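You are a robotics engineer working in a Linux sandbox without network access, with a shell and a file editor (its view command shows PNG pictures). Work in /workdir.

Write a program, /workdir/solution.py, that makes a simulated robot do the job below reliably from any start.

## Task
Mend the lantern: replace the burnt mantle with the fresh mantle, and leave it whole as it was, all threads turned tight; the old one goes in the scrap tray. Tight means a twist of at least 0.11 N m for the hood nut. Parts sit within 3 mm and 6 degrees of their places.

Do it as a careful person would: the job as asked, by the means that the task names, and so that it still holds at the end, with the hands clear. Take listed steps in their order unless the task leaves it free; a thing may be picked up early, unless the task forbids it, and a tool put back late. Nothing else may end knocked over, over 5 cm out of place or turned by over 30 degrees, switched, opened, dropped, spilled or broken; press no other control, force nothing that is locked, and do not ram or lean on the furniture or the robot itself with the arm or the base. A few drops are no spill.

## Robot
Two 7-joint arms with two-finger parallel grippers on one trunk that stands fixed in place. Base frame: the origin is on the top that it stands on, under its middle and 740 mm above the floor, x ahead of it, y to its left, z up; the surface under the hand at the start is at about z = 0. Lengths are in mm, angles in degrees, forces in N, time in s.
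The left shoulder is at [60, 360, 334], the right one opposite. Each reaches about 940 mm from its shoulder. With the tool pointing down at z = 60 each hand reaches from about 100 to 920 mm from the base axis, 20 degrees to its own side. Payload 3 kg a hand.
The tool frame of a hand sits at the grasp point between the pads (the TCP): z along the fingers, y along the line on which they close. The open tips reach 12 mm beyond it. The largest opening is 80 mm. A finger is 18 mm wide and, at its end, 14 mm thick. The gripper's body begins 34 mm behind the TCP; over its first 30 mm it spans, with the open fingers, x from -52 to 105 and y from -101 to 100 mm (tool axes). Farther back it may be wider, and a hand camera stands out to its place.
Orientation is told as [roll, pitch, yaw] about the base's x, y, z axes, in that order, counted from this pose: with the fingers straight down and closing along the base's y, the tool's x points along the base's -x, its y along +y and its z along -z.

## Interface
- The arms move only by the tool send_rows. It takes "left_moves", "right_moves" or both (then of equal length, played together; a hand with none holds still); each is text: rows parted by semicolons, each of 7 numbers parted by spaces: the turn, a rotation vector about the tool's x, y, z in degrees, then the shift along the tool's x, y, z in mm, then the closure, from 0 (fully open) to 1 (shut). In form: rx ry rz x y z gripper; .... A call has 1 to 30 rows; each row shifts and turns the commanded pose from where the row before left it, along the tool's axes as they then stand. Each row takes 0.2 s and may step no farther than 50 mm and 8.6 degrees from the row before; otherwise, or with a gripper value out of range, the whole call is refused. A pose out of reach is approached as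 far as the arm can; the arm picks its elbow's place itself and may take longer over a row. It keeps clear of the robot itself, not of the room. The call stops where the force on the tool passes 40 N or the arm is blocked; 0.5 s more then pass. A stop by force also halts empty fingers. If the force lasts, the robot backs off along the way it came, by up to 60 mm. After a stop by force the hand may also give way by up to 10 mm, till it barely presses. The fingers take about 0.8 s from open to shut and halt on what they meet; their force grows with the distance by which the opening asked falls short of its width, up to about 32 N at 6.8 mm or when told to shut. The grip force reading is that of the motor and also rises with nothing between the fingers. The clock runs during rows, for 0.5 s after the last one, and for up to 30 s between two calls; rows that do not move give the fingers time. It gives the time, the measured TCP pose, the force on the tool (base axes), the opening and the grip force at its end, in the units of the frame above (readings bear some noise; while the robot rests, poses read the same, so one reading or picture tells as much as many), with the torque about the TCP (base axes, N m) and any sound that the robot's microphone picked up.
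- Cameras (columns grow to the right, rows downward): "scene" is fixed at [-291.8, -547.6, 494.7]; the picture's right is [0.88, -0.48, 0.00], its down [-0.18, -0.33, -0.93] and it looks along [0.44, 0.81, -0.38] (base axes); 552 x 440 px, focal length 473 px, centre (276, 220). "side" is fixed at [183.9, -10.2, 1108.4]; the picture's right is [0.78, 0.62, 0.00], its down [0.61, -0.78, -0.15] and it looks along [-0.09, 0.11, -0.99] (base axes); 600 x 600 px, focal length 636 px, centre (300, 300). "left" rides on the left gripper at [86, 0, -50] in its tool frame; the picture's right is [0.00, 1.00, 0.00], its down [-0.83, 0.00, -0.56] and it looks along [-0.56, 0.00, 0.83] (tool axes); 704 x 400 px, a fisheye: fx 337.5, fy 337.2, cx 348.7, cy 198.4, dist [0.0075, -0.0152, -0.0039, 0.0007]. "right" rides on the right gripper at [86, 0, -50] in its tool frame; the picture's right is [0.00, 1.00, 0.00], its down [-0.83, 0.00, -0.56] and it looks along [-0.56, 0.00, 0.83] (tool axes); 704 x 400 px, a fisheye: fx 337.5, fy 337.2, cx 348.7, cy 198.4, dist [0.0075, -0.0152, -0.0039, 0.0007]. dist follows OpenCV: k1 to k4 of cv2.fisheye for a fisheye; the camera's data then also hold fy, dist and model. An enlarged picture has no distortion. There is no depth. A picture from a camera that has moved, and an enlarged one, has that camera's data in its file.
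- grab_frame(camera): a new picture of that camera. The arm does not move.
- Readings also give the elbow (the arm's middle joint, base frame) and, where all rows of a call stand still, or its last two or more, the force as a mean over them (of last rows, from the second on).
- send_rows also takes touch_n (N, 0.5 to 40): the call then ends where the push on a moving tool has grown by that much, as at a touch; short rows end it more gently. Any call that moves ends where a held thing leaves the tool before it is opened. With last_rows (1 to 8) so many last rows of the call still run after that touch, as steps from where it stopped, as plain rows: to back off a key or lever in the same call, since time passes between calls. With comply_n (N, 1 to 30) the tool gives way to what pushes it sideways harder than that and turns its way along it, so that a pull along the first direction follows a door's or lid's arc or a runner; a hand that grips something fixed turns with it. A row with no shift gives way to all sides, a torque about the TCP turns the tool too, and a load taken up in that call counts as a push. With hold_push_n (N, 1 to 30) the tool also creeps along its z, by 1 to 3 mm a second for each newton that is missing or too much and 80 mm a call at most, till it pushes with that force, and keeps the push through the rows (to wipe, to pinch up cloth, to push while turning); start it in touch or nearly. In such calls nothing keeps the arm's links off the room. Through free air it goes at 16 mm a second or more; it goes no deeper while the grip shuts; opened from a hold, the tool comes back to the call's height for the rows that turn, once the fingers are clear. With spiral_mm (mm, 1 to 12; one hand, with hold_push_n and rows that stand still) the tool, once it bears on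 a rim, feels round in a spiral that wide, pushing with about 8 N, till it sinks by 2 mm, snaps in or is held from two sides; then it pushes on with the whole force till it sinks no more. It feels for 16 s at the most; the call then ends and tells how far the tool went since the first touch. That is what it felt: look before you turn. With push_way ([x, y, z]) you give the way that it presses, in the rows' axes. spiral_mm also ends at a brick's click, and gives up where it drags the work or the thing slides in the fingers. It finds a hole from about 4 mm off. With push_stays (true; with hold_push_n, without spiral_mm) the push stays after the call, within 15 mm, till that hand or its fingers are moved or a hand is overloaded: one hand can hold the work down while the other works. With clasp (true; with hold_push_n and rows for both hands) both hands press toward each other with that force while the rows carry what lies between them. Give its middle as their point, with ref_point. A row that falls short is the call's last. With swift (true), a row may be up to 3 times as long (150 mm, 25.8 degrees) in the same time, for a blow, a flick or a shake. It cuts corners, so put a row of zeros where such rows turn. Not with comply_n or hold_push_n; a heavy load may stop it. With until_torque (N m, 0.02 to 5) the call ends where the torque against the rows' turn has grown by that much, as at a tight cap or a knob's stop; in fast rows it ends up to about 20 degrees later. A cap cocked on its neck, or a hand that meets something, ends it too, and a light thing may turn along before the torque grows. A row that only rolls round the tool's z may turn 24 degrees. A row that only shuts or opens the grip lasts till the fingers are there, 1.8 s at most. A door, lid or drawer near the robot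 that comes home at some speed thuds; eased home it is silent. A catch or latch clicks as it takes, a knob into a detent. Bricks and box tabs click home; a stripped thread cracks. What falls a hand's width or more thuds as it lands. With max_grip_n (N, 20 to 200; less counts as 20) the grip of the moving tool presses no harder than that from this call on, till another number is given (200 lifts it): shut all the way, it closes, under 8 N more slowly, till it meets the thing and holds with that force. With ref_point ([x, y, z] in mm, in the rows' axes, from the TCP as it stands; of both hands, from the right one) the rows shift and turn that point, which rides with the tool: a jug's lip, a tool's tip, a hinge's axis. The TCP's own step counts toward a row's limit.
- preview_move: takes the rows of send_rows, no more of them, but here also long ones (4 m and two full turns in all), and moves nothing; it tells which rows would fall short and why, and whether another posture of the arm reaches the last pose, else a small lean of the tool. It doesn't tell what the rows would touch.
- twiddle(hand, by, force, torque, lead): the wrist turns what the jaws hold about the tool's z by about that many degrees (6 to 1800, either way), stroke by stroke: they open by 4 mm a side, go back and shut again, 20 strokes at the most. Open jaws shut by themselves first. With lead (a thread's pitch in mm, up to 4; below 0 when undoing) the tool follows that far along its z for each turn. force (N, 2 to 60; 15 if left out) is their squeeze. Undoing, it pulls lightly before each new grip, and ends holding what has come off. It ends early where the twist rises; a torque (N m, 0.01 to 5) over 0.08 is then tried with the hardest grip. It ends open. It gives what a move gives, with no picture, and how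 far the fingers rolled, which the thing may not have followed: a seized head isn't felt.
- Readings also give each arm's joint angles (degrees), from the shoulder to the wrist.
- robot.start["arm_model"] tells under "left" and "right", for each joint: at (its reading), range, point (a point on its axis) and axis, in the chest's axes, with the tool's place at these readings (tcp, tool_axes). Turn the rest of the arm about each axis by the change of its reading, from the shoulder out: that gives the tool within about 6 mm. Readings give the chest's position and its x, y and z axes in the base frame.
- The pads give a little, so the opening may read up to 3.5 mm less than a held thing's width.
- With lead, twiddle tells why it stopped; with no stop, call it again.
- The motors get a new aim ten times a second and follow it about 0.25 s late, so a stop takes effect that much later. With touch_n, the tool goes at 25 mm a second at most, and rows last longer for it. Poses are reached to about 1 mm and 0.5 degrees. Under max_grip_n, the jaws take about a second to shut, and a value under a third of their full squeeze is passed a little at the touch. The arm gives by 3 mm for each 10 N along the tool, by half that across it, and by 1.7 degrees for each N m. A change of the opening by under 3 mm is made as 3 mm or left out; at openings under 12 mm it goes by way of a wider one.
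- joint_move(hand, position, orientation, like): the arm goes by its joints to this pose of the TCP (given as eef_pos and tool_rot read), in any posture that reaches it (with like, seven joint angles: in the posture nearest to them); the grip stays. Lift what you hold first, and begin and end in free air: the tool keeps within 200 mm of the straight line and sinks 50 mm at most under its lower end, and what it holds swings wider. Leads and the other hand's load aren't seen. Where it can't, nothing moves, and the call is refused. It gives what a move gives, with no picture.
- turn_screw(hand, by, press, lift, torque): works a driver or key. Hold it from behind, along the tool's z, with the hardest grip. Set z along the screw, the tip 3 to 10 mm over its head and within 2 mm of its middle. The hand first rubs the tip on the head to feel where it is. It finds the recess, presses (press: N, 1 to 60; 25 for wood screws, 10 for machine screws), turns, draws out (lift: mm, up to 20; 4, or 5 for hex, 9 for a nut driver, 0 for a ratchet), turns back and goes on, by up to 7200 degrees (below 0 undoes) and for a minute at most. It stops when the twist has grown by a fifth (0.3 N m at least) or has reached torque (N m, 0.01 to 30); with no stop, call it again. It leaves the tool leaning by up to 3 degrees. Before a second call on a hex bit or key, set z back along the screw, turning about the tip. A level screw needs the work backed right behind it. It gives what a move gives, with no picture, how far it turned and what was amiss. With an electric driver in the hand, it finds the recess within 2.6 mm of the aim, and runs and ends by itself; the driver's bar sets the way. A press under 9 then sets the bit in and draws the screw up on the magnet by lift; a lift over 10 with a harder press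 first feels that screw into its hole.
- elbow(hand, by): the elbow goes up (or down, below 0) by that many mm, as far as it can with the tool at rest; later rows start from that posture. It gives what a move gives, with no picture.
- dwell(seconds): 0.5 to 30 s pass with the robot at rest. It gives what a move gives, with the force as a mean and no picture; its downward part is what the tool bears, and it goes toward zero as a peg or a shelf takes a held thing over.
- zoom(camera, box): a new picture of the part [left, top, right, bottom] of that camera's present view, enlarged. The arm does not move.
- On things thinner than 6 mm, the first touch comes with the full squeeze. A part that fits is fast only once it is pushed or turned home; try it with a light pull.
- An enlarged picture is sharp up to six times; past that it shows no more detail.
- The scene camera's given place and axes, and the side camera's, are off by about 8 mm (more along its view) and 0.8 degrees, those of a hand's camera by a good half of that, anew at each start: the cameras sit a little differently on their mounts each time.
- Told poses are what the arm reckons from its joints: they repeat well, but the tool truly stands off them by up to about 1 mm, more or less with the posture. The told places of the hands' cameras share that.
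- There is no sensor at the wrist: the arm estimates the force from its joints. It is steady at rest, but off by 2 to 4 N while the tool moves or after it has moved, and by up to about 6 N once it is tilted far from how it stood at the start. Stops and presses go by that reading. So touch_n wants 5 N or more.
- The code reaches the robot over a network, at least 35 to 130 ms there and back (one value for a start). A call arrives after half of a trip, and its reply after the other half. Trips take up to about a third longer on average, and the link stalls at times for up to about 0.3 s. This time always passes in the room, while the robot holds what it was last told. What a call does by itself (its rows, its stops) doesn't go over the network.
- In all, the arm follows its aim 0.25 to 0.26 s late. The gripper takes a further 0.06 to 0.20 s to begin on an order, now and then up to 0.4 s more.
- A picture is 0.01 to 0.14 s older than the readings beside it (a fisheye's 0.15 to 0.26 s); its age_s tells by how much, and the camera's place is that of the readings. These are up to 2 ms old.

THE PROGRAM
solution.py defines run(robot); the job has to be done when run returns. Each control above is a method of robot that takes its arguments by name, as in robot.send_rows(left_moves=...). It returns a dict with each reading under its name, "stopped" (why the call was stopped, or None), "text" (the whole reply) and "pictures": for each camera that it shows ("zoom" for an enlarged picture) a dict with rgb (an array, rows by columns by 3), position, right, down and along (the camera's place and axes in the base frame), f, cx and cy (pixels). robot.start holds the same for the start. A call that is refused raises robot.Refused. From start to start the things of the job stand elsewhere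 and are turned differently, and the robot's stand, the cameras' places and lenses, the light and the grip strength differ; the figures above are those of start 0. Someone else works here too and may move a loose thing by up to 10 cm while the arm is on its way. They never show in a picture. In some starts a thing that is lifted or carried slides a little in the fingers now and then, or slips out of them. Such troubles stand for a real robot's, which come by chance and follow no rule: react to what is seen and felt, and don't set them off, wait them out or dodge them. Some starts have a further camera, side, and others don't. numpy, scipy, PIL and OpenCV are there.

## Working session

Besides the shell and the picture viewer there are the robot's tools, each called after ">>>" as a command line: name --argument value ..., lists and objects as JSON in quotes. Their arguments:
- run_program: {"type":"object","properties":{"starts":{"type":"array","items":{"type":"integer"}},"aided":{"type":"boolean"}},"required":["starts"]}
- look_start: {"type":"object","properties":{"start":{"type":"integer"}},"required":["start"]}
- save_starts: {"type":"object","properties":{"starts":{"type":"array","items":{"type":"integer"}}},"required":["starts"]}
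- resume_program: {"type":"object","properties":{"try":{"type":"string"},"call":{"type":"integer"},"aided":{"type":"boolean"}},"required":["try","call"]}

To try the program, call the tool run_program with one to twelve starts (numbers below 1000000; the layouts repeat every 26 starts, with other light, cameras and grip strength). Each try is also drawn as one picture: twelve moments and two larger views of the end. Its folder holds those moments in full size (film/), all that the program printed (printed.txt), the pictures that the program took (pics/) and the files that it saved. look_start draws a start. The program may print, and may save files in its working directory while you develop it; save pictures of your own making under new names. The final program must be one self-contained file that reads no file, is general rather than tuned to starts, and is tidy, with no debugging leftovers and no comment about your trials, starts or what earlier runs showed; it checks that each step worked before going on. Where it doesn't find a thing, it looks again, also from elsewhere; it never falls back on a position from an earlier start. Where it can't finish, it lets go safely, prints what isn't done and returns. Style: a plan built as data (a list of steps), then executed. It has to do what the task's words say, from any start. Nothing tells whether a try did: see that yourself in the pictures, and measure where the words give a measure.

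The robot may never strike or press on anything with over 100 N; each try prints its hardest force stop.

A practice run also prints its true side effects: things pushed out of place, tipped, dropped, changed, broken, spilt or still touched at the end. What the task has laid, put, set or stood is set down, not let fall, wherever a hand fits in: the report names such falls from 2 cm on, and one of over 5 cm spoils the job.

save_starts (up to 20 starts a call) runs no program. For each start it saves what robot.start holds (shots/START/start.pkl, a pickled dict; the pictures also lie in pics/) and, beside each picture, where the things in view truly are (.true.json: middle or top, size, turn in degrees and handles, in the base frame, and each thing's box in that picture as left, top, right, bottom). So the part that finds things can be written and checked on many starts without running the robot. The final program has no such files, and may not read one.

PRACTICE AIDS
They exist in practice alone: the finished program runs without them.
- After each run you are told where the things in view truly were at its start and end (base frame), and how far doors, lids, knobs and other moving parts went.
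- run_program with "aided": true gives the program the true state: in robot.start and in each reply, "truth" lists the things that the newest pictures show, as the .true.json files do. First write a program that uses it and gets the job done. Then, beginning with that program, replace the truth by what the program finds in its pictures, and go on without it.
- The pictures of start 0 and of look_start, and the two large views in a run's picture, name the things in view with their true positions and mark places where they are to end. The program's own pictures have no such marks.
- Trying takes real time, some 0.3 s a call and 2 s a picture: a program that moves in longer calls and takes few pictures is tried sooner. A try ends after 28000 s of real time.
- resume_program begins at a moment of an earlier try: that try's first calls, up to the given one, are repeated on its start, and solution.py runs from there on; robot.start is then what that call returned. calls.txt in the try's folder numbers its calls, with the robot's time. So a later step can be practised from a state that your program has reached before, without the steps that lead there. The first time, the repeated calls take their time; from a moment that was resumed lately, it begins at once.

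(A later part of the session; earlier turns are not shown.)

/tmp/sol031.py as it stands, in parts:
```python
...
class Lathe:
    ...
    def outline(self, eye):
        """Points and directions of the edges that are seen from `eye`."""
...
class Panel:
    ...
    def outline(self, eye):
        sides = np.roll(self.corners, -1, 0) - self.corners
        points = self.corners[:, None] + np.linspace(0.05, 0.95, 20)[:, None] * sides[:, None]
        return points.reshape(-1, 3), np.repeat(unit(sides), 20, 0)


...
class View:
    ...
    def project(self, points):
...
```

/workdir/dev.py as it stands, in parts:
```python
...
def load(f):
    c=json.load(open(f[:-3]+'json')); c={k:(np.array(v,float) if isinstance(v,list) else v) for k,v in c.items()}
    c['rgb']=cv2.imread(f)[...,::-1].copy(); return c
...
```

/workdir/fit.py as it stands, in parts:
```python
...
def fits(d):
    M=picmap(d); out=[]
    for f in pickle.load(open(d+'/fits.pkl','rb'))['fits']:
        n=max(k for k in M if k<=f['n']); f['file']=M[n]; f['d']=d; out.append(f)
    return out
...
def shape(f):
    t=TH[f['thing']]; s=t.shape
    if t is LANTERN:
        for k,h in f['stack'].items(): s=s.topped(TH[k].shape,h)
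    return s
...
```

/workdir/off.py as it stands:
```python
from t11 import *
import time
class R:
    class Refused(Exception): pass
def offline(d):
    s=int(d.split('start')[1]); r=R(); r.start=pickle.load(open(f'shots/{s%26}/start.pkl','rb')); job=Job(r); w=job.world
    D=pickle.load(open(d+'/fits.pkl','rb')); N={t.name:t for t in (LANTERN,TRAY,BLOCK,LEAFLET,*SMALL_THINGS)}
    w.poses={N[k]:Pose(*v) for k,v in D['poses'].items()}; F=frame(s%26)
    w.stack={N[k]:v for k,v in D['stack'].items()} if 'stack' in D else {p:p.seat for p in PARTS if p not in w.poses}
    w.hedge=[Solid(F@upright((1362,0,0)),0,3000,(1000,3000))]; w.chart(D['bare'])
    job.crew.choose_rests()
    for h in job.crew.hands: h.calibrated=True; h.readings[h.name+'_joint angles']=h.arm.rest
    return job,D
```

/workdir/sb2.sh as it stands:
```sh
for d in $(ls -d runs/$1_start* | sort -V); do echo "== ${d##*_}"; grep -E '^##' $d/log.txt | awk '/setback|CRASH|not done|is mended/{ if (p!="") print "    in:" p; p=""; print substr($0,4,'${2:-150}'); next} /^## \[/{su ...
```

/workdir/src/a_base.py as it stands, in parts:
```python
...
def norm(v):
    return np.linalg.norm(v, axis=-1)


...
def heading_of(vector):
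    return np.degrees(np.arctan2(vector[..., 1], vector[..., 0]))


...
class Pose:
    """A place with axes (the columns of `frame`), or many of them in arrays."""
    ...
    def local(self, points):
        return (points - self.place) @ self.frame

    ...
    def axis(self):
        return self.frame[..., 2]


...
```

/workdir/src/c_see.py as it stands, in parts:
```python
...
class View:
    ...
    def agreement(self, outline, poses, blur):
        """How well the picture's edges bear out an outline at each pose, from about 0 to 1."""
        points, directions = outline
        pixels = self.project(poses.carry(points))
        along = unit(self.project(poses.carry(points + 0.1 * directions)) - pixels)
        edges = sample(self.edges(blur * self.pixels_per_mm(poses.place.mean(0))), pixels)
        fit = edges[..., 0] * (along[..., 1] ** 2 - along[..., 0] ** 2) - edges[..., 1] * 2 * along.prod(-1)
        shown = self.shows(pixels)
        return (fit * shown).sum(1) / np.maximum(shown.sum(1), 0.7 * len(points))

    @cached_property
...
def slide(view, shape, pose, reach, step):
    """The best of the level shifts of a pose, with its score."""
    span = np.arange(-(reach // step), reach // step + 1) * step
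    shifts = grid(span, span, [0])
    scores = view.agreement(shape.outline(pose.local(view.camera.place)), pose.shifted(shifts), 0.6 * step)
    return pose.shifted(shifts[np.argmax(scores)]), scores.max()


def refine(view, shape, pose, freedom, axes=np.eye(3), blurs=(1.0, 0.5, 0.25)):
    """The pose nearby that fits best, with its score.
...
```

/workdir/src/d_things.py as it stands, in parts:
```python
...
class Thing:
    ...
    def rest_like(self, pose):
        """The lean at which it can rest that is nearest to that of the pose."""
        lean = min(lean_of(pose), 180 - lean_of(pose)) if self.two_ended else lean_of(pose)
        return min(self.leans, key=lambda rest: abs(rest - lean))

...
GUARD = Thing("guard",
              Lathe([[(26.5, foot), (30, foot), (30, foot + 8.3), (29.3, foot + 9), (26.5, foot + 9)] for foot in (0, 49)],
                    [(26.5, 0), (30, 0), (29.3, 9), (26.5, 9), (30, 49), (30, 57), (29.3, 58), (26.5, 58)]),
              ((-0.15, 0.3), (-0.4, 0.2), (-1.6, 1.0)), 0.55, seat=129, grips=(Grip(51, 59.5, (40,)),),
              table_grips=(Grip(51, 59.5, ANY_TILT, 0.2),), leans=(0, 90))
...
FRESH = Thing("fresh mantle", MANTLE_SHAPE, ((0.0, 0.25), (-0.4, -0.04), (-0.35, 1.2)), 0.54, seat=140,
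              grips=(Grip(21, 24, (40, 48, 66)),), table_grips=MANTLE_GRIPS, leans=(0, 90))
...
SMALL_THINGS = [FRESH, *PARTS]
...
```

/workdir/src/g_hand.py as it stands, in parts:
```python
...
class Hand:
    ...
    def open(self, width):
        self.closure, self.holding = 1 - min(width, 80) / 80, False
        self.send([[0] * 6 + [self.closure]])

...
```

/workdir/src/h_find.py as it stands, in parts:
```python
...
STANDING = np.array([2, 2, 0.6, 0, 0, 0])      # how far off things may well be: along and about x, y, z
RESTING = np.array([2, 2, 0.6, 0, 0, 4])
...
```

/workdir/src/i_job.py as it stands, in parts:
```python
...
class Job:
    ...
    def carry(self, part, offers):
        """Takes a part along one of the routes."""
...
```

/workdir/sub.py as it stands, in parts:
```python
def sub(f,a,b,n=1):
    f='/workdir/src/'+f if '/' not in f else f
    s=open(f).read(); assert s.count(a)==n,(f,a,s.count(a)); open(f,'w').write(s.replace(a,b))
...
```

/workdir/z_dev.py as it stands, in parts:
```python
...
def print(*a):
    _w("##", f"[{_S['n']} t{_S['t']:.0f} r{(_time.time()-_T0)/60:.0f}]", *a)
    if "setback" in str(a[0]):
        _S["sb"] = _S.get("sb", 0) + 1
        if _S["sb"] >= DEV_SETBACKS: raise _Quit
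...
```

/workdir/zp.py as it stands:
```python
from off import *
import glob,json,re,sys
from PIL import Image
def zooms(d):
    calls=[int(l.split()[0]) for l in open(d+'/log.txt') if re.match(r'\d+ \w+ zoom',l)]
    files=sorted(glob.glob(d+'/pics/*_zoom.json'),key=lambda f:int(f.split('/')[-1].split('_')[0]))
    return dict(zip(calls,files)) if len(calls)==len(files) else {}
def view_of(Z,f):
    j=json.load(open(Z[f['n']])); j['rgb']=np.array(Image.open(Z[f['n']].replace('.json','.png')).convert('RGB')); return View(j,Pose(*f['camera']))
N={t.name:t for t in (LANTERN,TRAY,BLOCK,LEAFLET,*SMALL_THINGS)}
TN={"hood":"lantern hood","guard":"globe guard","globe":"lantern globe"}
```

```bash
cd /workdir; cat z_dev.py; ./sb2.sh 039 140 | head -150; cat sub.py
```

```text
# ---- dev only
import pickle as _pickle, time as _time, traceback as _tb
_log = open("log.txt", "w"); _S = {"n": 0, "truth": {}, "t": 0.0, "fits": []}
def _w(*a):
    _log.write(" ".join(str(x) for x in a) + "\n"); _log.flush()
def _f(v, d=1):
    return "(" + ",".join(f"{x:.{d}f}" for x in np.ravel(v)) + ")"
def print(*a):
    _w("##", f"[{_S['n']} t{_S['t']:.0f} r{(_time.time()-_T0)/60:.0f}]", *a)
    if "setback" in str(a[0]):
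        _S["sb"] = _S.get("sb", 0) + 1
        if _S["sb"] >= DEV_SETBACKS: raise _Quit
class _Quit(Exception): pass
_T0 = _time.time()
_call = Hand.call
def _logged(self, control, **k):
    _S["n"] += 1
    try:
        r = _call(self, control, **k)
    except Setback as e:
        _w(_S["n"], self.name, control, "REFUSED", e); raise
    _S["t"] = r.get("time", _S["t"])
    if "truth" in r:
        tr = r["truth"]
        _S["truth"] = {t["name"]: t for t in (tr if isinstance(tr, list) else tr.get("things", []))}
    if control == "preview_move" and "every row" not in r["text"]:
        _S.setdefault("short", []).append(dict(hand=self.name, q=self.posture, other=_S["job"].crew.other(self).posture, rows=k[self.name + "_moves"], text=r["text"]))
    if control in ("zoom", "grab_frame"):
        _w(_S["n"], self.name, control, k.get("box", ""))
    elif control == "preview_move":
        _w(_S["n"], self.name, control, r["text"][:200].replace("\n", " "))
    else:
        rows = k.get(self.name + "_moves", "")
        _w(_S["n"], self.name, control[:5], f"t{_S['t']:.0f}", "r%d" % (rows.count(";") + 1), {a: b for a, b in k.items() if a in ("touch_n", "hold_push_n", "max_grip_n")} or "",
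           _f(self.tool.place), "h%.0f t%.0f" % (facing(self.tool.frame) % 360, np.degrees(np.arccos(np.clip(-self.tool.axis[2], -1, 1)))), "F", _f(self.read("force")), "M", _f(self.read("moment"), 2),
           "w%.1f" % self.read("grip_width"), "q", _f(self.posture, 0), r["stopped"] or "", *[l for l in r["text"].split("\n") if "sound" in l.lower() or "heard" in l.lower()])
    return r
Hand.call = _logged
_NAMES = {"hood": "lantern hood", "guard": "globe guard", "globe": "lantern globe"}
_refine = refine
def refine(view, shape, pose, freedom, *a, **k):
    out, score = _refine(view, shape, pose, freedom, *a, **k)
    thing = next((t for t in (NUT, HOOD, GUARD, GLOBE, FRESH, TRAY, BLOCK, LEAFLET) if t.shape is shape), LANTERN)
    names = ["fresh mantle", "burnt mantle"] if thing is FRESH else [_NAMES.get(thing.name, thing.name)]
    mid = out.place + out.axis * shape.height / 2
    tr = [_S["truth"][n] for n in names if n in _S["truth"]]
    tr = min(tr, key=lambda t: norm(np.array(t["centre"]) - mid)) if tr else None
    if len(k.get("blurs", "xxx")) > 2: _w("   fit", _S["n"], thing.name, "foot", _f(out.place), "ax", _f(out.axis, 2), "yaw%.0f" % heading_of(out.frame[:, 0]), "moved", _f(out.place - pose.place), "score %.2f" % score,
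       ("ERR " + _f(mid - tr["centre"]) + " tilt%s" % tr.get("tilt")) if tr else "")
    _S["fits"].append(dict(n=_S["n"], thing=thing.name, pose=(out.place, out.frame), start=(pose.place, pose.frame), score=score, camera=(view.camera.place, view.camera.frame),
                           stack={p.name: h for p, h in _S["job"].world.stack.items()}, truth=_S["truth"], freedom=freedom, args=a))
    return out, score
_cal = Finder.calibrate
def _calibrate(self, hand):
    _cal(self, hand); _w("## camera error", hand.name, _f(hand.camera_error.place), _f(turn_vector(hand.camera_error.frame), 2), "lantern", _f(self.world.poses[LANTERN].place))
Finder.calibrate = _calibrate
_ph = World.place_hedge
def _place_hedge(self, views):
    _ph(self, views); _w("## hedge", [("%.0f" % h.gaps(self.poses[LANTERN].place + 300 * UP), "%.0f" % heading_of(h.pose.frame[:, 0])) for h in self.hedge] if LANTERN in self.poses else "no lantern")
World.place_hedge = _place_hedge
_init = Job.__init__
def _jobinit(self, robot):
    _init(self, robot); _S["job"] = self
Job.__init__ = _jobinit
_approach = Crew.approach
def _appr(self, offers, *a):
    hand, route = _approach(self, offers, *a)
    tool = route.source @ route.hold
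    _w("   route", hand.name, "of", len(offers), "cost %.2f" % route.cost, "src", _f(route.source.place, 0), "goal", _f(route.goal.place, 0), "open %.0f" % route.opening, "h%.0f t%.0f" % (facing(tool.frame) % 360, np.degrees(np.arccos(np.clip(-tool.axis[2], -1, 1)))), "lift", route.lift)
    return hand, route
Crew.approach = _appr
_run = run
def run(robot):
    import builtins
    if DEV_STEPS: del PLAN[DEV_STEPS:]
    try:
        _run(robot)
    except _Quit: pass
    except Exception:
        _w("## CRASH", _tb.format_exc()); builtins.print(_tb.format_exc()[-500:])
    finally:
        w = _S["job"].world
        _w("## world", {t.name: _f(p.place) for t, p in w.poses.items()}, {t.name: h for t, h in w.stack.items()}, "cpu %.0f" % _time.process_time())
        _pickle.dump(dict(fits=_S["fits"], short=_S.get("short", []), stack={t.name: h for t, h in w.stack.items()}, bare=w.bare, aside=w.uncharted.aside, poses={t.name: (p.place, p.frame) for t, p in w.poses.items()}), open("fits.pkl", "wb"))
        _log.close()
        lines = [l for l in open("log.txt") if l.startswith("##")]
        builtins.print("setbacks", sum("setback" in l for l in lines), lines[-2][:150])
DEV_DROPS = {}
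_deliver = Job.deliver
def _dropping(self, hand, part, route):
    key = (part.name, "on" if on_lantern(route.goal) else "off")
    if key in DEV_DROPS and (on_lantern(route.goal) or on_lantern(route.source)):
        lifted, *halts = route.transit()
        hand.move(lifted, stride=12)
        hand.move(*halts[:-1], stride=25)
        hand.move(hand.tool.towards(halts[-1], DEV_DROPS.pop(key)), stride=25)
        hand.open(route.opening); hand.closure = 1; hand.send([[0] * 6 + [1]]) 
        _w("## INJECTED drop of", part.name, _f(hand.tool.place))
        raise Setback("injected drop")
    _deliver(self, hand, part, route)
Job.deliver = _dropping
== start24
    in: take off the nut
[302 t443 r12]   setback: injected drop
    in: take off the hood
[321 t474 r13]   setback: injected drop
    in: take off the guard
[345 t515 r14]   setback: injected drop
    in: put on the fresh mantle
[409 t624 r16]   setback: injected drop
    in: put on the globe
[464 t739 r20]   setback: injected drop
[756 t1044 r40]   setback: the globe was not found
    in: withdraw the hands
[1223 t1704 r58] the lantern is mended
== start25
    in: take off the nut
[280 t407 r11]   setback: injected drop
    in: take off the hood
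[297 t437 r12]   setback: injected drop
    in: take off the guard
[314 t467 r12]   setback: injected drop
    in: put on the fresh mantle
[388 t569 r15]   setback: injected drop
[437 t602 r20]   setback: there is no room to work in
[437 t602 r22]   setback: there is no room to work in
[437 t602 r24]   setback: there is no room to work in
[437 t602 r26]   setback: there is no room to work in
[437 t602 r28]   setback: there is no room to work in
[440 t646 r28] not done: put on the fresh mantle; put on the globe; put on the guard; put on the hood; put on the nut; tighten the nut; put 
== start27
    in: take off the nut
[279 t398 r11]   setback: injected drop
    in: take off the hood
[298 t432 r12]   setback: injected drop
    in: take off the guard
[322 t470 r13]   setback: injected drop
[646 t820 r36]   setback: the guard was not found
[972 t1194 r52]   setback: the guard was not found
[1288 t1566 r65]   setback: the guard was not found
[1611 t1943 r78]   setback: the guard was not found
[1930 t2312 r90]   setback: the guard was not found
[1932 t2334 r90] not done: take off the guard; take off the globe; put the burnt mantle in the scrap tray; put on the fresh mantle; put on t
== start29
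    in: take off the nut
[291 t407 r11]   setback: injected drop
    in: take off the hood
[308 t439 r12]   setback: injected drop
    in: take off the guard
[325 t470 r13]   setback: injected drop
[643 t807 r35]   setback: the guard was not found
[956 t1163 r50]   setback: the guard was not found
[1274 t1536 r63]   setback: the guard was not found
[1592 t1900 r75]   setback: the guard was not found
[1914 t2261 r87]   setback: the guard was not found
[1916 t2287 r87] not done: take off the guard; take off the globe; put the burnt mantle in the scrap tray; put on the fresh mantle; put on t
== start31
    in: take off the nut
[299 t443 r12]   setback: injected drop
    in: take off the hood
[316 t473 r13]   setback: injected drop
    in: take off the guard
[339 t512 r14]   setback: injected drop
[630 t827 r34]   setback: the guard was not found
[926 t1181 r49]   setback: the guard was not found
[1219 t1545 r61]   setback: the guard was not found
[1522 t1906 r72]   setback: the guard was not found
[1812 t2254 r83]   setback: the guard was not found
[1814 t2280 r83] not done: take off the guard; take off the globe; put the burnt mantle in the scrap tray; put on the fresh mantle; put on t
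== start32
    in: take off the nut
[286 t416 r11]   setback: injected drop
    in: take off the hood
[303 t447 r11]   setback: injected drop
    in: take off the guard
[326 t486 r12]   setback: injected drop
    in: put on the fresh mantle
[399 t596 r16]   setback: injected drop
[439 t613 r18]   setback: there is no room to work in
[439 t613 r18]   setback: there is no room to work in
[439 t613 r18]   setback: there is no room to work in
[439 t613 r18]   setback: there is no room to work in
[439 t613 r18]   setback: there is no room to work in
[443 t652 r19] not done: put on the fresh mantle; put on the globe; put on the guard; put on the hood; put on the nut; tighten the nut; put 
== start33
    in: clear the way for the fresh mantle
[110 t221 r6]   setback: the right arm stopped: stopped in row 5 (right hand): the held thing left the tool; the commanded pose is now the m
    in: take off the nut
[305 t488 r14]   setback: injected drop
    in: take off the hood
[324 t519 r14]   setback: injected drop
[436 t646 r19]   setback: the hood was not found
[540 t769 r24]   setback: the hood was not found
[644 t895 r29]   setback: the hood was not found
[751 t1020 r34]   setback: the hood was not found
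[854 t1138 r39]   setback: the hood was not found
[857 t1147 r39] not done: take off the hood; take off the guard; take off the globe; put the burnt mantle in the scrap tray; put on the fres
== start39
    in: take off the nut
[288 t405 r12]   setback: injected drop
    in: take off the hood
[305 t434 r12]   setback: injected drop
[434 t570 r18]   setback: the hood was not found
[566 t717 r25]   setback: the hood was not found
[702 t868 r33]   setback: the hood was not found
[831 t1007 r39]   setback: the hood was not found
[959 t1156 r44]   setback: the hood was not found
[962 t1162 r44] not done: take off the hood; take off the guard; take off the globe; put the burnt mantle in the scrap tray; put on the fres
== start40
    in: take off the nut
[305 t456 r12]   setback: injected drop
    in: take off the hood
[324 t492 r13]   setback: injected drop
    in: take off the guard
[346 t531 r14]   setback: injected drop
    in: put on the fresh mantle
[416 t638 r18]   setback: injected drop
    in: put on the globe
[454 t711 r19]   setback: injected drop
    in: withdraw the hands
[1058 t1504 r50] the lantern is mended
== start41
    in: take off the nut
[279 t427 r12]   setback: injected drop
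    in: take off the hood
[298 t462 r12]   setback: injected drop
[413 t594 r18]   setback: the hood was not found
[528 t734 r23]   setback: the hood was not found
[640 t866 r29]   setback: the hood was not found
[753 t1007 r35]   setback: the hood was not found
[872 t1147 r40]   setback: the hood was not found
[875 t1160 r40] not done: take off the hood; take off the guard; take off the globe; put the burnt mantle in the scrap tray; put on the fres
== start42
    in: clear the way for the fresh mantle
[102 t188 r5]   setback: the fresh mantle is not where it was expected
    in: take off the nut
[401 t663 r21]   setback: injected drop
    in: take off the hood
[418 t695 r22]   setback: injected drop
    in: take off the guard
[436 t730 r23]   setback: injected drop
[733 t1077 r43]   setback: the guard was not found
[1033 t1445 r55]   setback: the guard was not found
[1332 t1821 r68]   setback: the guard was not found
[1631 t2179 r79]   setback: the guard was not found
[1924 t2531 r89]   setback: the guard was not found
[1927 t2549 r90] not done: take off the guard; take off the globe; put the burnt mantle in the scrap tray; put on the fresh mantle; put on t
== start46
    in: take off the nut
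[293 t438 r12]   setback: injected drop
    in: take off the hood
def sub(f,a,b,n=1):
    f='/workdir/src/'+f if '/' not in f else f
    s=open(f).read(); assert s.count(a)==n,(f,a,s.count(a)); open(f,'w').write(s.replace(a,b))
def between(f,a,b,new):
    f='/workdir/src/'+f if '/' not in f else f
    s=open(f).read(); i=s.index(a); j=s.index(b,i) if b else len(s); open(f,'w').write(s[:i]+new+s[j:])
```

```bash
cd /workdir; cat > t55.py <<'E'
from zp import *
for s in (27,29,31,42,39,41,46,33,32,25):
    d=f'runs/039_start{s}'; D=pickle.load(open(d+'/fits.pkl','rb'))
    tr={}
    for f in D['fits']: tr.update(f['truth'])
    print(s,{k.split()[-1] if 'mantle' not in k else k[:5]:(np.round(v['centre']).astype(int).tolist(),v.get('tilt')) for k,v in tr.items() if k in('globe guard','lantern hood','hood nut','fresh mantle','lantern','lantern globe')})
print(tr.keys()); print(tr['globe guard'])
E
OMP_NUM_THREADS=1 python3 t55.py; ls runs/039_start27 | head; ls runs/039_start27/pics | wc -l; df -h /workdir | tail -1
```

```text
27 {'fresh': ([223, 303, 19], 0), 'globe': ([193, 57, 157], 0), 'guard': ([257, 166, 30], 90), 'hood': ([354, 28, 11], 0), 'nut': ([298, 18, 7], 0)}
29 {'fresh': ([233, 333, 19], 0), 'globe': ([191, 48, 157], 0), 'guard': ([281, -108, 30], 90), 'hood': ([326, 17, 11], 0), 'nut': ([289, -9, 7], 0)}
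31 {'fresh': ([217, -249, 19], 0), 'globe': ([160, -103, 157], 0), 'guard': ([471, 115, 29], 90), 'hood': ([317, -26, 11], 0), 'nut': ([263, -57, 7], 0)}
42 {'fresh': ([379, 1, 12], 90), 'globe': ([202, 108, 157], 0), 'guard': ([609, -356, 30], 90), 'hood': ([317, -44, 25], 0), 'nut': ([316, -48, 7], 0)}
39 {'fresh': ([289, 180, 19], 0), 'globe': ([191, 47, 157], 0), 'guard': ([191, 47, 158], 0), 'hood': ([350, 26, 18], 14), 'nut': ([311, 18, 7], 0)}
41 {'fresh': ([232, 66, 19], 0), 'globe': ([193, -52, 157], 0), 'guard': ([193, -52, 158], 0), 'hood': ([324, -101, 18], 13), 'nut': ([327, -57, 7], 0)}
46 {'fresh': ([163, 80, 19], 0), 'globe': ([241, -151, 157], 0), 'guard': ([241, -149, 158], 0), 'hood': ([323, -42, 20], 17), 'nut': ([328, -73, 7], 0)}
33 {'fresh': ([92, 175, 19], 0), 'globe': ([287, 75, 157], 0), 'guard': ([287, 74, 158], 0), 'hood': ([404, -32, 19], 16), 'nut': ([374, -15, 7], 0)}
32 {'fresh': ([260, -38, 12], 90), 'globe': ([349, 60, 28], 0), 'guard': ([336, -230, 29], 0), 'hood': ([307, -46, 18], 147), 'nut': ([314, -71, 7], 0)}
25 {'fresh': ([333, -167, 12], 90), 'globe': ([162, -100, 157], 0), 'guard': ([162, -100, 158], 0), 'hood': ([275, -5, 25], 0), 'nut': ([277, -9, 7], 0)}
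dict_keys(['fresh mantle', 'lantern globe', 'globe guard', 'lantern hood', 'hood nut', 'burnt mantle', 'scrap tray inside', 'lantern base', 'mantle block', 'scrap tray'])
{'name': 'globe guard', 'centre': [162.0, -100.0, 158.0], 'size': [60.0, 59.0, 58.0], 'yaw': 90.0, 'tilt': 0, 'foot_top_z': [129.0, 187.0]}
calls.txt
film
film.png
fits.pkl
log.txt
pics
printed.txt
solution.py
2980
/dev/vda        252G   14G   69G  17% /
```

```bash
cd /workdir; cat > t56.py <<'E'
from zp import *
import cv2
ims=[]
for s in (27,29,31,42):
    d=f'runs/039_start{s}'; D=pickle.load(open(d+'/fits.pkl','rb')); Z=zooms(d)
    tr={}
    for f in D['fits']: tr.update(f['truth'])
    c=np.array(tr['globe guard']['centre'])
    fs=[f for f in D['fits'] if f['thing']=='guard' and norm(f['pose'][0]+f['pose'][1][:,2]*29-c)<12 and f['n']>300]
    print(s,c,tr['globe guard'],[(f['n'],round(f['score'],2),np.round(f['pose'][0]+f['pose'][1][:,2]*29-c,0).tolist(),round(heading_of(f['pose'][1][:,2]))%180) for f in fs[:14]])
    seen=set()
    for f in fs:
        if f['n'] in seen or len(seen)>=3: continue
        seen.add(f['n'])
        v=view_of(Z,f); p=Pose(*f['pose']); pts,_=GUARD.shape.outline(p.local(v.camera.place)); px=v.project(p.carry(pts))
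        im=v.rgb.astype(np.uint8).copy(); lo=np.maximum(px.min(0)-20,0).astype(int); hi=(px.max(0)+20).astype(int)
        k=400/max(hi-lo); cr=cv2.resize(im[lo[1]:hi[1],lo[0]:hi[0]],None,fx=k,fy=k,interpolation=cv2.INTER_CUBIC)
        for q in (px-lo+.5)*k: cv2.circle(cr,tuple(q.astype(int)),1,(255,0,0),-1)
        o=np.zeros((400,400,3),np.uint8); o[:cr.shape[0],:cr.shape[1]]=cr[:400,:400]; cv2.putText(o,f"{s} {f['n']} {f['score']:.2f}",(5,20),0,.6,(255,255,0),2); ims.append(o)
while len(ims)%4: ims.append(np.zeros((400,400,3),np.uint8))
Image.fromarray(np.vstack([np.hstack(ims[i:i+4]) for i in range(0,len(ims),4)])).save('v/g1.png')
E
OMP_NUM_THREADS=1 python3 t56.py
```

```text
27 [257. 166.  30.] {'name': 'globe guard', 'centre': [257.0, 166.0, 30.0], 'size': [60.0, 59.0, 58.0], 'yaw': 118.0, 'tilt': 90, 'foot_top_z': [-8.0, 68.0]} [(336, np.float64(0.3), [2.0, 0.0, -1.0], 26), (337, np.float64(0.1), [-2.0, 8.0, -1.0], 0), (365, np.float64(0.12), [-1.0, -1.0, -1.0], 0), (365, np.float64(0.35), [-1.0, -1.0, -0.0], 28), (366, np.float64(0.19), [8.0, 3.0, -1.0], 28), (378, np.float64(0.34), [-1.0, -1.0, -1.0], 28), (396, np.float64(0.16), [-4.0, 1.0, -1.0], 0), (396, np.float64(0.29), [-0.0, -4.0, -1.0], 29), (397, np.float64(0.25), [-4.0, 4.0, -1.0], 27), (430, np.float64(0.38), [0.0, -2.0, -0.0], 28), (430, np.float64(0.38), [0.0, -1.0, -0.0], 28), (431, np.float64(0.38), [0.0, -1.0, -1.0], 28), (445, np.float64(0.34), [0.0, -0.0, -1.0], 28), (446, np.float64(0.33), [0.0, -1.0, -1.0], 28)]
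29 [ 281. -108.   30.] {'name': 'globe guard', 'centre': [281.0, -108.0, 30.0], 'size': [60.0, 59.0, 58.0], 'yaw': -78.0, 'tilt': 90, 'foot_top_z': [-6.0, 66.0]} [(338, np.float64(0.14), [2.0, -4.0, -1.0], 0), (338, np.float64(0.29), [-1.0, 6.0, -0.0], 12), (368, np.float64(0.28), [-0.0, 4.0, -0.0], 15), (416, np.float64(0.24), [3.0, -8.0, 0.0], 13), (432, np.float64(0.15), [11.0, 1.0, -1.0], 0), (432, np.float64(0.25), [-1.0, 8.0, -0.0], 15), (465, np.float64(0.18), [10.0, 4.0, 0.0], 13), (537, np.float64(0.17), [8.0, 4.0, -1.0], 0), (537, np.float64(0.34), [1.0, 1.0, 0.0], 13), (551, np.float64(0.3), [2.0, -0.0, 1.0], 12), (561, np.float64(0.42), [1.0, -3.0, -1.0], 13), (574, np.float64(0.29), [1.0, -2.0, -1.0], 13), (586, np.float64(0.3), [-1.0, 10.0, 0.0], 11), (635, np.float64(0.12), [0.0, 9.0, -1.0], 0)]
31 [471. 115.  29.] {'name': 'globe guard', 'centre': [471.0, 115.0, 29.0], 'size': [60.0, 59.0, 58.0], 'yaw': 172.0, 'tilt': 90, 'foot_top_z': [-10.0, 69.0]} [(358, np.float64(0.34), [-3.0, -0.0, 1.0], 82), (361, np.float64(0.28), [1.0, -0.0, -0.0], 83), (391, np.float64(0.37), [2.0, -1.0, 1.0], 83), (391, np.float64(0.38), [2.0, -1.0, 1.0], 83), (395, np.float64(0.29), [2.0, -1.0, 0.0], 82), (396, np.float64(0.29), [2.0, -1.0, 0.0], 82), (419, np.float64(0.1), [-3.0, -4.0, 1.0], 60), (419, np.float64(0.16), [7.0, -6.0, 1.0], 75), (448, np.float64(0.15), [-10.0, -1.0, 0.0], 0), (448, np.float64(0.38), [1.0, -1.0, 1.0], 83), (448, np.float64(0.38), [1.0, -1.0, 1.0], 83), (450, np.float64(0.37), [2.0, -1.0, 0.0], 82), (451, np.float64(0.36), [2.0, -1.0, 1.0], 83), (543, np.float64(0.13), [-5.0, 1.0, 0.0], 0)]
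42 [ 609. -356.   30.] {'name': 'globe guard', 'centre': [609.0, -356.0, 30.0], 'size': [60.0, 59.0, 58.0], 'yaw': 148.0, 'tilt': 90, 'foot_top_z': [-10.0, 70.0]} []
```

View /workdir/v/g1.png

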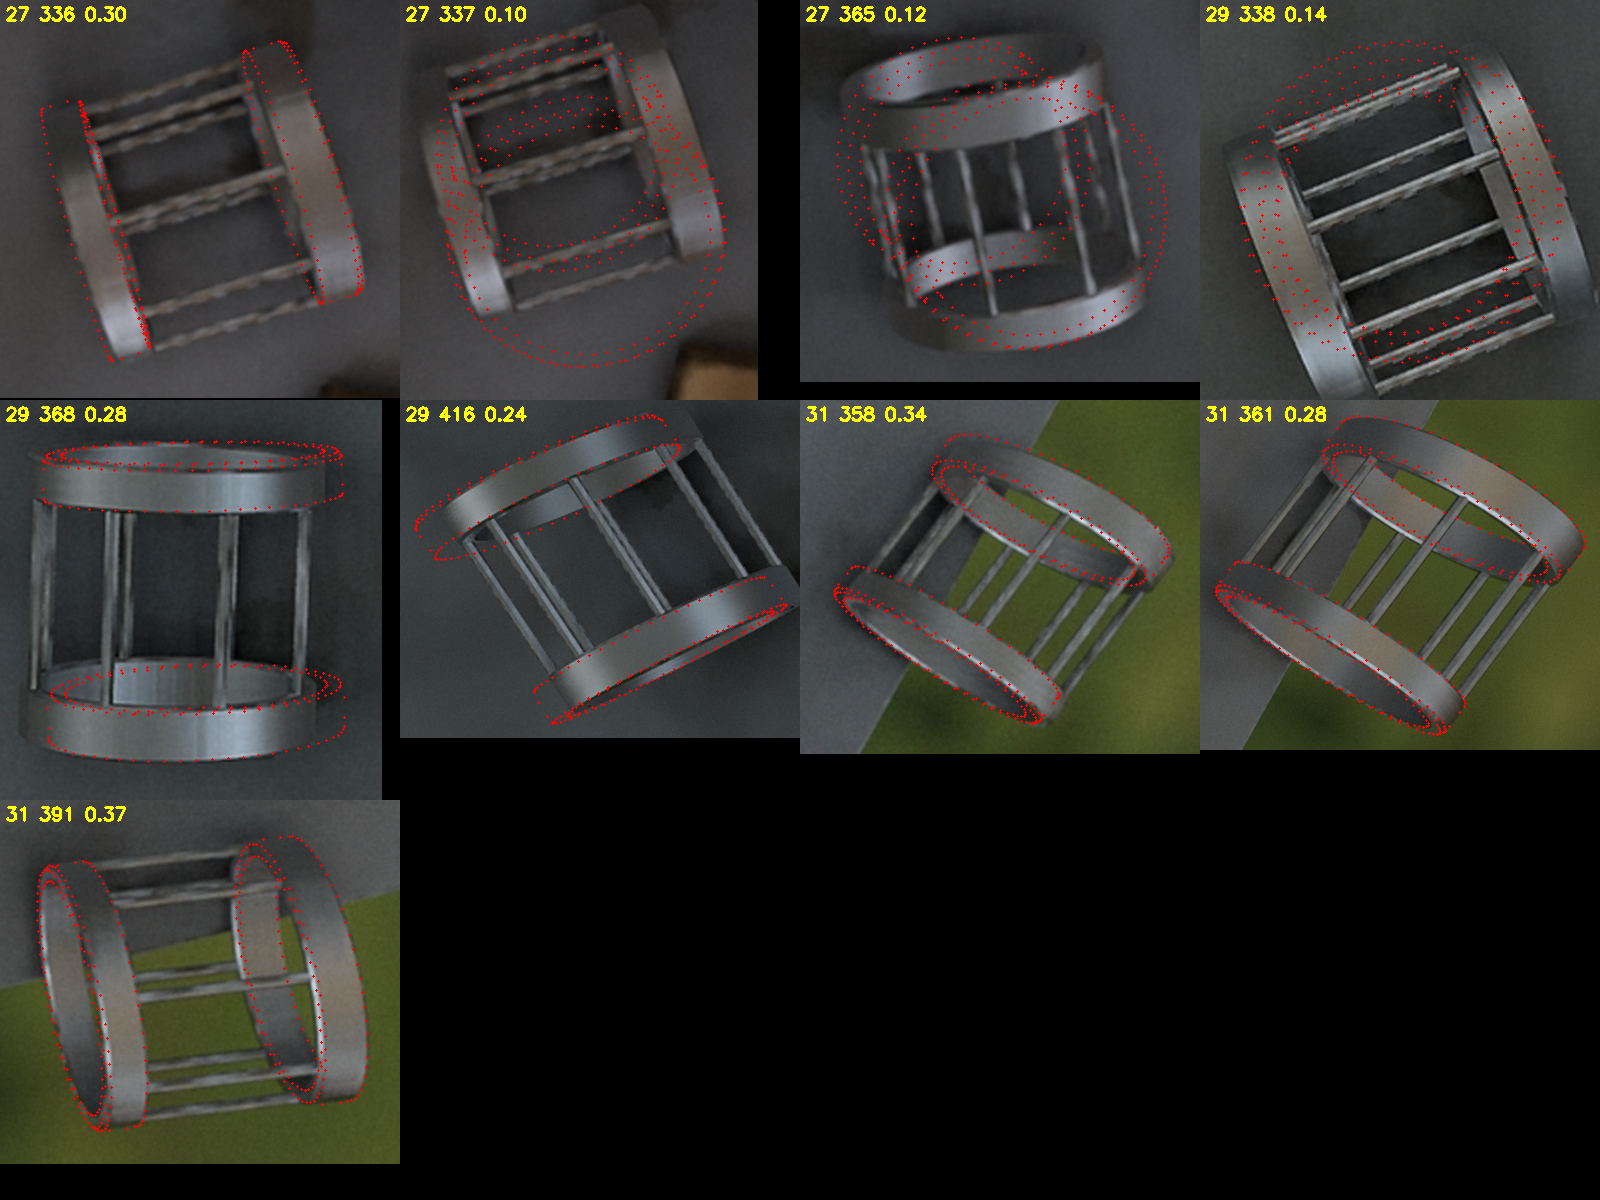

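```bash
cd /workdir; cat > t57.py <<'E'
from zp import *
from collections import defaultdict
S=defaultdict(list); F=defaultdict(list)
for d in sorted(glob.glob('runs/03[3-9]_start*')):
    try: D=pickle.load(open(d+'/fits.pkl','rb'))
    except Exception: continue
    for f in D['fits']:
        t=N[f['thing']]
        if t not in SMALL_THINGS or f['args']: continue
        p=Pose(*f['pose'])
        if p.place[2]>100: continue
        fr=np.array(f['freedom'])
        if not (np.allclose(fr,STANDING) or np.allclose(fr,RESTING)): continue
        names=["fresh mantle","burnt mantle"] if t is FRESH else [TN.get(t.name,t.name)]
        mid=p.place+p.axis*t.shape.height/2
        tr=[f['truth'][n] for n in names if n in f['truth']]
        if not tr: continue
        tr=min(tr,key=lambda x:norm(np.array(x['centre'])-mid)); e=norm(np.array(tr['centre'])-mid)
        lean=t.rest_like(p); tl=tr.get('tilt',0); tl=min(tl,180-tl) if t.two_ended else tl
        dist=norm(np.array(f['camera'][0])-mid)
        if e<4 and abs(tl-lean)<20: S[t.name,lean,dist<260].append(f['score'])
        elif e>45: F[t.name,lean].append(f['score'])
for k in sorted(S): print('true',k,len(S[k]),np.percentile(S[k],[5,25,50,75,95]).round(2),N[k[0]].clarity)
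for k in sorted(F): print('false',k,len(F[k]),np.percentile(F[k],[50,75,95,100]).round(2))
E
OMP_NUM_THREADS=1 python3 t57.py
```

```text
true ('fresh mantle', 0, np.False_) 34 [0.48 0.52 0.55 0.58 0.61] 0.54
true ('fresh mantle', 0, np.True_) 78 [0.52 0.59 0.64 0.67 0.73] 0.54
true ('fresh mantle', 90, np.False_) 17 [0.36 0.39 0.43 0.48 0.53] 0.54
true ('fresh mantle', 90, np.True_) 10 [0.43 0.46 0.48 0.49 0.61] 0.54
true ('globe', 0, np.False_) 1 [0.64 0.64 0.64 0.64 0.64] 0.42
true ('globe', 0, np.True_) 48 [0.44 0.54 0.59 0.67 0.71] 0.42
true ('globe', 90, np.False_) 11 [0.22 0.23 0.25 0.3  0.36] 0.42
true ('globe', 90, np.True_) 4 [0.36 0.39 0.41 0.43 0.47] 0.42
true ('guard', 0, np.False_) 5 [0.47 0.49 0.51 0.64 0.64] 0.55
true ('guard', 0, np.True_) 41 [0.5  0.57 0.62 0.64 0.67] 0.55
true ('guard', 90, np.False_) 134 [0.24 0.28 0.32 0.35 0.39] 0.55
true ('hood', 0, np.False_) 7 [0.47 0.52 0.54 0.55 0.58] 0.48
true ('hood', 0, np.True_) 43 [0.46 0.5  0.55 0.57 0.6 ] 0.48
true ('hood', 129, np.False_) 1 [0.23 0.23 0.23 0.23 0.23] 0.48
true ('hood nut', 0, np.False_) 14 [0.56 0.59 0.6  0.61 0.63] 0.6
true ('hood nut', 0, np.True_) 43 [0.59 0.61 0.64 0.66 0.67] 0.6
false ('fresh mantle', 0) 3 [0.08 0.09 0.1  0.1 ]
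false ('fresh mantle', 90) 77 [0.25 0.33 0.44 0.44]
false ('globe', 0) 23 [0.03 0.05 0.08 0.09]
false ('globe', 90) 27 [0.23 0.26 0.28 0.29]
false ('guard', 0) 292 [0.03 0.04 0.08 0.19]
false ('guard', 90) 106 [0.24 0.31 0.38 0.39]
false ('hood', 0) 4 [0.06 0.07 0.08 0.08]
false ('hood', 180) 4 [0.06 0.07 0.08 0.08]
false ('hood nut', 0) 16 [0.04 0.05 0.09 0.09]
false ('hood nut', 90) 21 [0.32 0.37 0.41 0.44]
false ('hood nut', 180) 16 [0.04 0.04 0.1  0.1 ]
```

```bash
cd /workdir; cat > t58.py <<'E'
from zp import *
import cv2
ims=[]
for d in sorted(glob.glob('runs/039_start*')):
    D=pickle.load(open(d+'/fits.pkl','rb')); Z=None; seen=[]
    for f in D['fits']:
        t=N[f['thing']]
        if t not in SMALL_THINGS or f['args']: continue
        p=Pose(*f['pose'])
        if p.place[2]>100: continue
        fr=np.array(f['freedom'])
        if not np.allclose(fr,RESTING): continue
        names=["fresh mantle","burnt mantle"] if t is FRESH else [TN.get(t.name,t.name)]
        mid=p.place+p.axis*t.shape.height/2
        tr=[f['truth'][n] for n in names if n in f['truth']]
        e=min([norm(np.array(x['centre'])-mid) for x in tr]+[999])
        if e<45 or f['score']<0.55*t.clarity or any(a is t and norm(b-mid)<40 for a,b in seen): continue
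        seen.append((t,mid)); Z=Z or zooms(d)
        v=view_of(Z,f); pts,_=t.shape.outline(p.local(v.camera.place)); px=v.project(p.carry(pts))
        im=v.rgb.astype(np.uint8).copy(); lo=np.maximum(px.min(0)-20,0).astype(int); hi=(px.max(0)+20).astype(int)
        k=260/max(hi-lo); cr=cv2.resize(im[lo[1]:hi[1],lo[0]:hi[0]],None,fx=k,fy=k,interpolation=cv2.INTER_CUBIC)
        for q in (px-lo+.5)*k: cv2.circle(cr,tuple(q.astype(int)),1,(255,0,0),-1)
        o=np.zeros((260,260,3),np.uint8); o[:cr.shape[0],:cr.shape[1]]=cr[:260,:260]; cv2.putText(o,f"{d[-2:]} {t.name[-5:]} {f['score']:.2f} e{e:.0f}",(5,20),0,.55,(255,255,0),2); ims.append(o)
print(len(ims)); ims=ims[:30]
while len(ims)%6: ims.append(np.zeros((260,260,3),np.uint8))
Image.fromarray(np.vstack([np.hstack(ims[i:i+6]) for i in range(0,len(ims),6)])).save('v/g1.png')
E
OMP_NUM_THREADS=1 python3 t58.py
```

```text
25
```

View /workdir/v/g1.png

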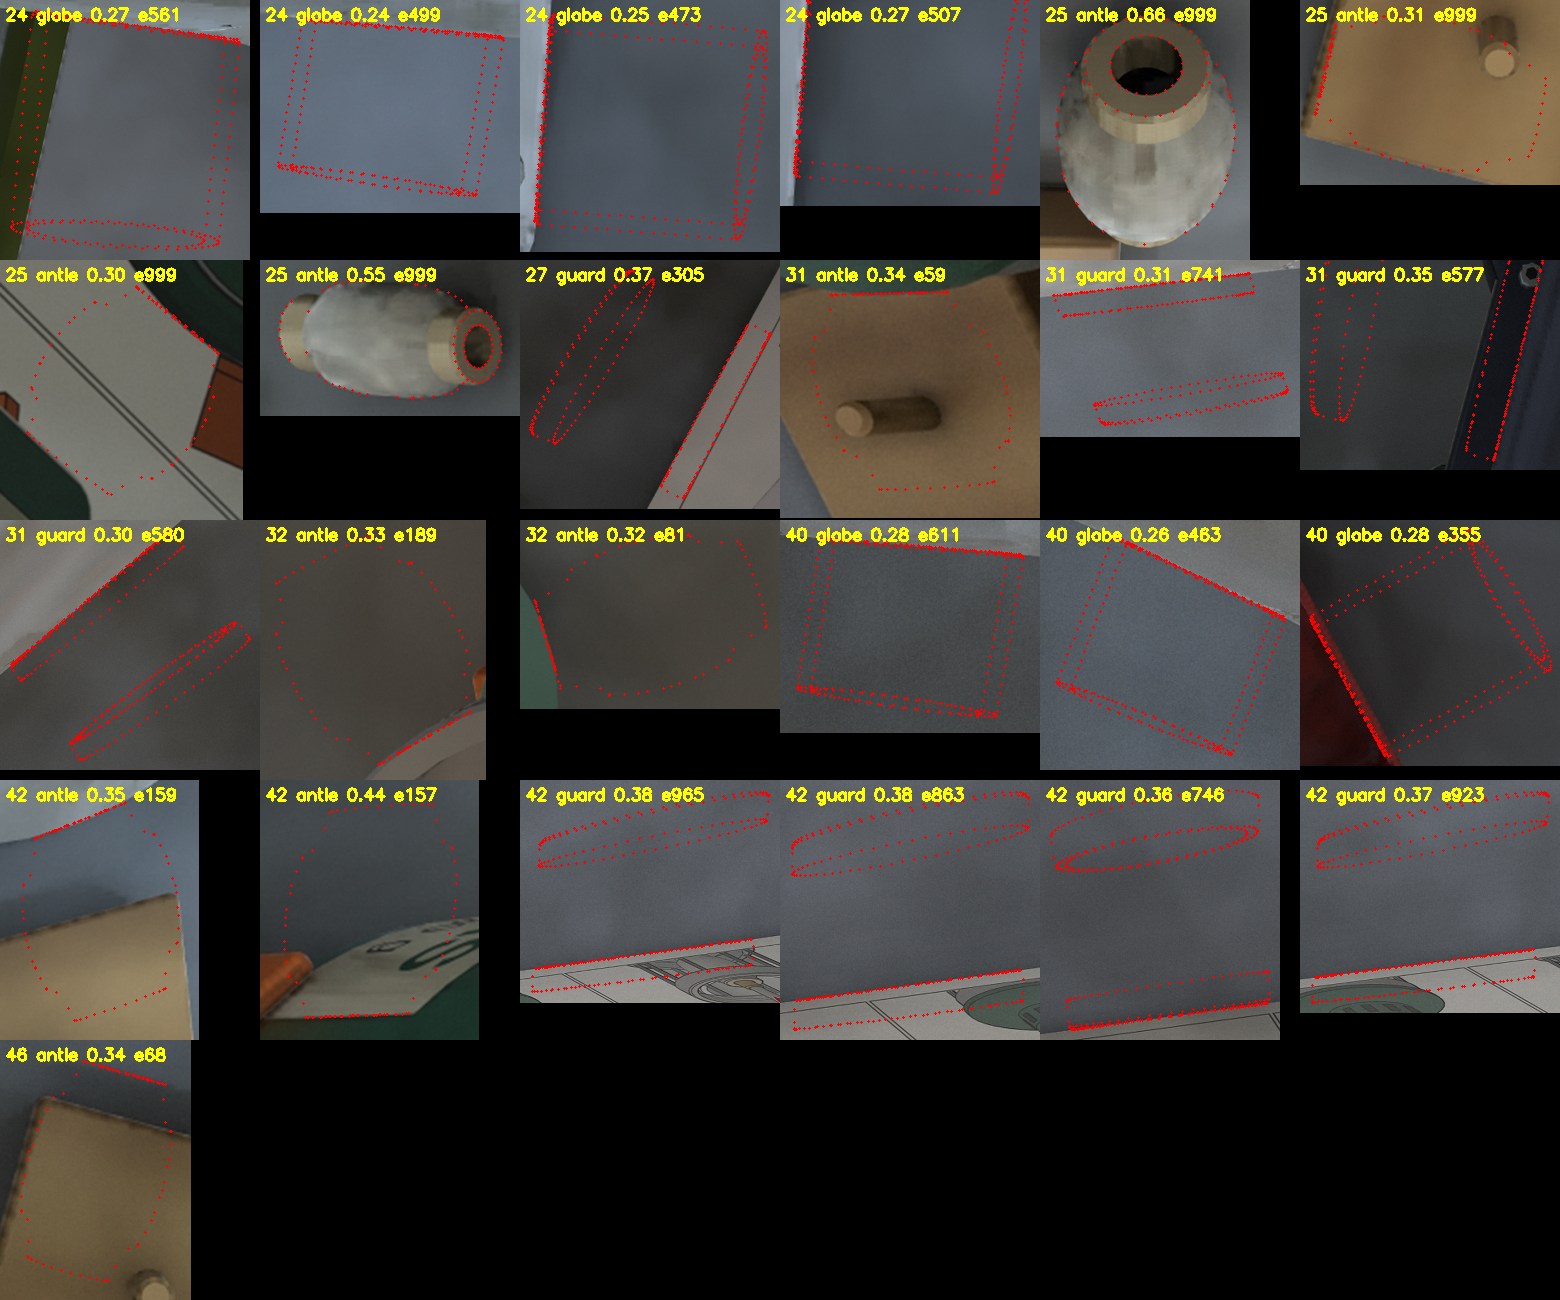

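```bash
cd /workdir; cat t11.py | head -20; cat > e.py <<'E'
from sub import *
sub('c_see.py','''        """How well the picture's edges bear out an outline at each pose, from about 0 to 1."""''',
'''        """How well the picture's edges bear out an outline at each pose, from about 0 to 1.

        A lying thing has to show at both ends, since a rim that is seen edge on fits any straight edge."""''')
sub('c_see.py','''        return (fit * shown).sum(1) / np.maximum(shown.sum(1), 0.7 * len(points))
''','''
        def mean(among):
            return (fit * shown * among).sum(1) / np.maximum((shown * among).sum(1), 0.7 * among.sum())

        upper = points[:, 2] > (points[:, 2].min() + points[:, 2].max()) / 2
        if np.abs(poses.axis[..., 2]).max() < 0.3:
            return 2 / sum(1 / np.maximum(mean(end), 0.005) for end in (upper, ~upper))
        return mean(np.full(len(points), True))
''')
E
python3 e.py; cat > t59.py <<'E'
from zp import *
from collections import defaultdict
S=defaultdict(list); F=defaultdict(list)
for d in sorted(glob.glob('runs/03[6-9]_start*')):
    try: D=pickle.load(open(d+'/fits.pkl','rb'))
    except Exception: continue
    Z=None; done=set(); cnt=defaultdict(int)
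    for f in D['fits']:
        t=N[f['thing']]
        if t not in SMALL_THINGS or f['args']: continue
        p=Pose(*f['pose'])
        if p.place[2]>100 or abs(p.axis[2])>.3: continue
        if not np.allclose(np.array(f['freedom']),RESTING): continue
        names=["fresh mantle","burnt mantle"] if t is FRESH else [TN.get(t.name,t.name)]
        mid=p.place+p.axis*t.shape.height/2
        tr=[f['truth'][n] for n in names if n in f['truth']]
        if not tr: continue
        tr=min(tr,key=lambda x:norm(np.array(x['centre'])-mid)); e=norm(np.array(tr['centre'])-mid)
        tl=tr.get('tilt',0); good=e<11 and abs(tl-90)<20
        if not good and e<45: continue
        cnt[t,good]+=1
        if cnt[t,good]>14: continue
        Z=Z or zooms(d)
        if f['n'] not in Z: continue
        v=view_of(Z,f); q,sc=refine(v,t.shape,slide(v,t.shape,Pose(*f['start']),10,2)[0],RESTING)
        dist=norm(np.array(f['camera'][0])-mid)
        if good: S[t.name,bool(dist<260)].append((sc,f['score'],norm(q.place+q.axis*t.shape.height/2-tr['centre']),e))
        else: F[t.name].append((sc,f['score']))
P=lambda a,q:np.percentile(a,q).round(2)
for k in sorted(S): a=np.array(S[k]); print('true',k,len(a),P(a[:,0],[5,25,50,75,95]),'old',P(a[:,1],[5,50,95]),'err',P(a[:,2],[50,90]),P(a[:,3],[50,90]))
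for k in sorted(F): a=np.array(F[k]); print('false',k,len(a),P(a[:,0],[50,75,95,100]),'old',P(a[:,1],[50,95]))
E
OMP_NUM_THREADS=1 python3 t59.py
```

```text
from dev import *
from lay import layout
globals().update(source())
np.set_printoptions(suppress=True,linewidth=200)
def frame(s):
    T=layout(s)['hood nut']; return upright(np.array(T['centre'])*[1,1,0],T['yaw']+90)
if __name__=='__main__':
  for s,n,q in ((12,'right',(6,-29,-1,132,-1,72,1)),(12,'right',(8,-26,-2,130,4,75,-1)),(19,'left',(74,-50,-30,160,-31,75,-50)),(19,'left',(83,-50,-36,164,-36,77,-52))):
    st=pickle.load(open(f'shots/{s}/start.pkl','rb')); a=Arm(st,n); B=frame(s).local(a.balls(np.array([q],float))[0])
    print(s,n,[ (int(l),*b.round().astype(int).tolist()) for l,b in zip(a.ball_link,B) if l>2])
  for s in range(26):
    st=pickle.load(open(f'shots/{s}/start.pkl','rb')); out=[]
    for n in('left','right'):
        a=Arm(st,n); B=frame(s).local(a.balls(np.array([st[n+'_joint angles']],float))[0]); i=np.argmax(B[:,0]+a.ball_size); out.append((B[i].round().astype(int).tolist(),int(B[i,0]+a.ball_size[i]),'base',frame(s).local(a.base).round()[:2].tolist()))
    print(s,out)
true ('fresh mantle', False) 17 [0.38 0.4  0.41 0.49 0.53] old [0.36 0.43 0.53] err [1.17 2.77] [1.19 2.71]
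true ('fresh mantle', True) 10 [0.43 0.47 0.51 0.52 0.62] old [0.43 0.48 0.61] err [1.67 2.67] [1.69 2.64]
true ('globe', False) 15 [0.06 0.2  0.22 0.25 0.32] old [0.2  0.23 0.35] err [2.37 4.83] [2.   4.93]
true ('globe', True) 3 [0.35 0.36 0.38 0.39 0.39] old [0.36 0.41 0.41] err [1.26 1.42] [1.12 1.35]
true ('guard', False) 44 [0.24 0.27 0.29 0.34 0.39] old [0.24 0.3  0.41] err [2.11 3.87] [2.13 3.88]
false fresh mantle 76 [0.14 0.18 0.21 0.24] old [0.25 0.44]
false globe 24 [0.07 0.08 0.09 0.1 ] old [0.22 0.28]
false guard 69 [0.08 0.17 0.21 0.24] old [0.24 0.37]
false hood nut 14 [0.2  0.21 0.34 0.38] old [0.33 0.42]
```

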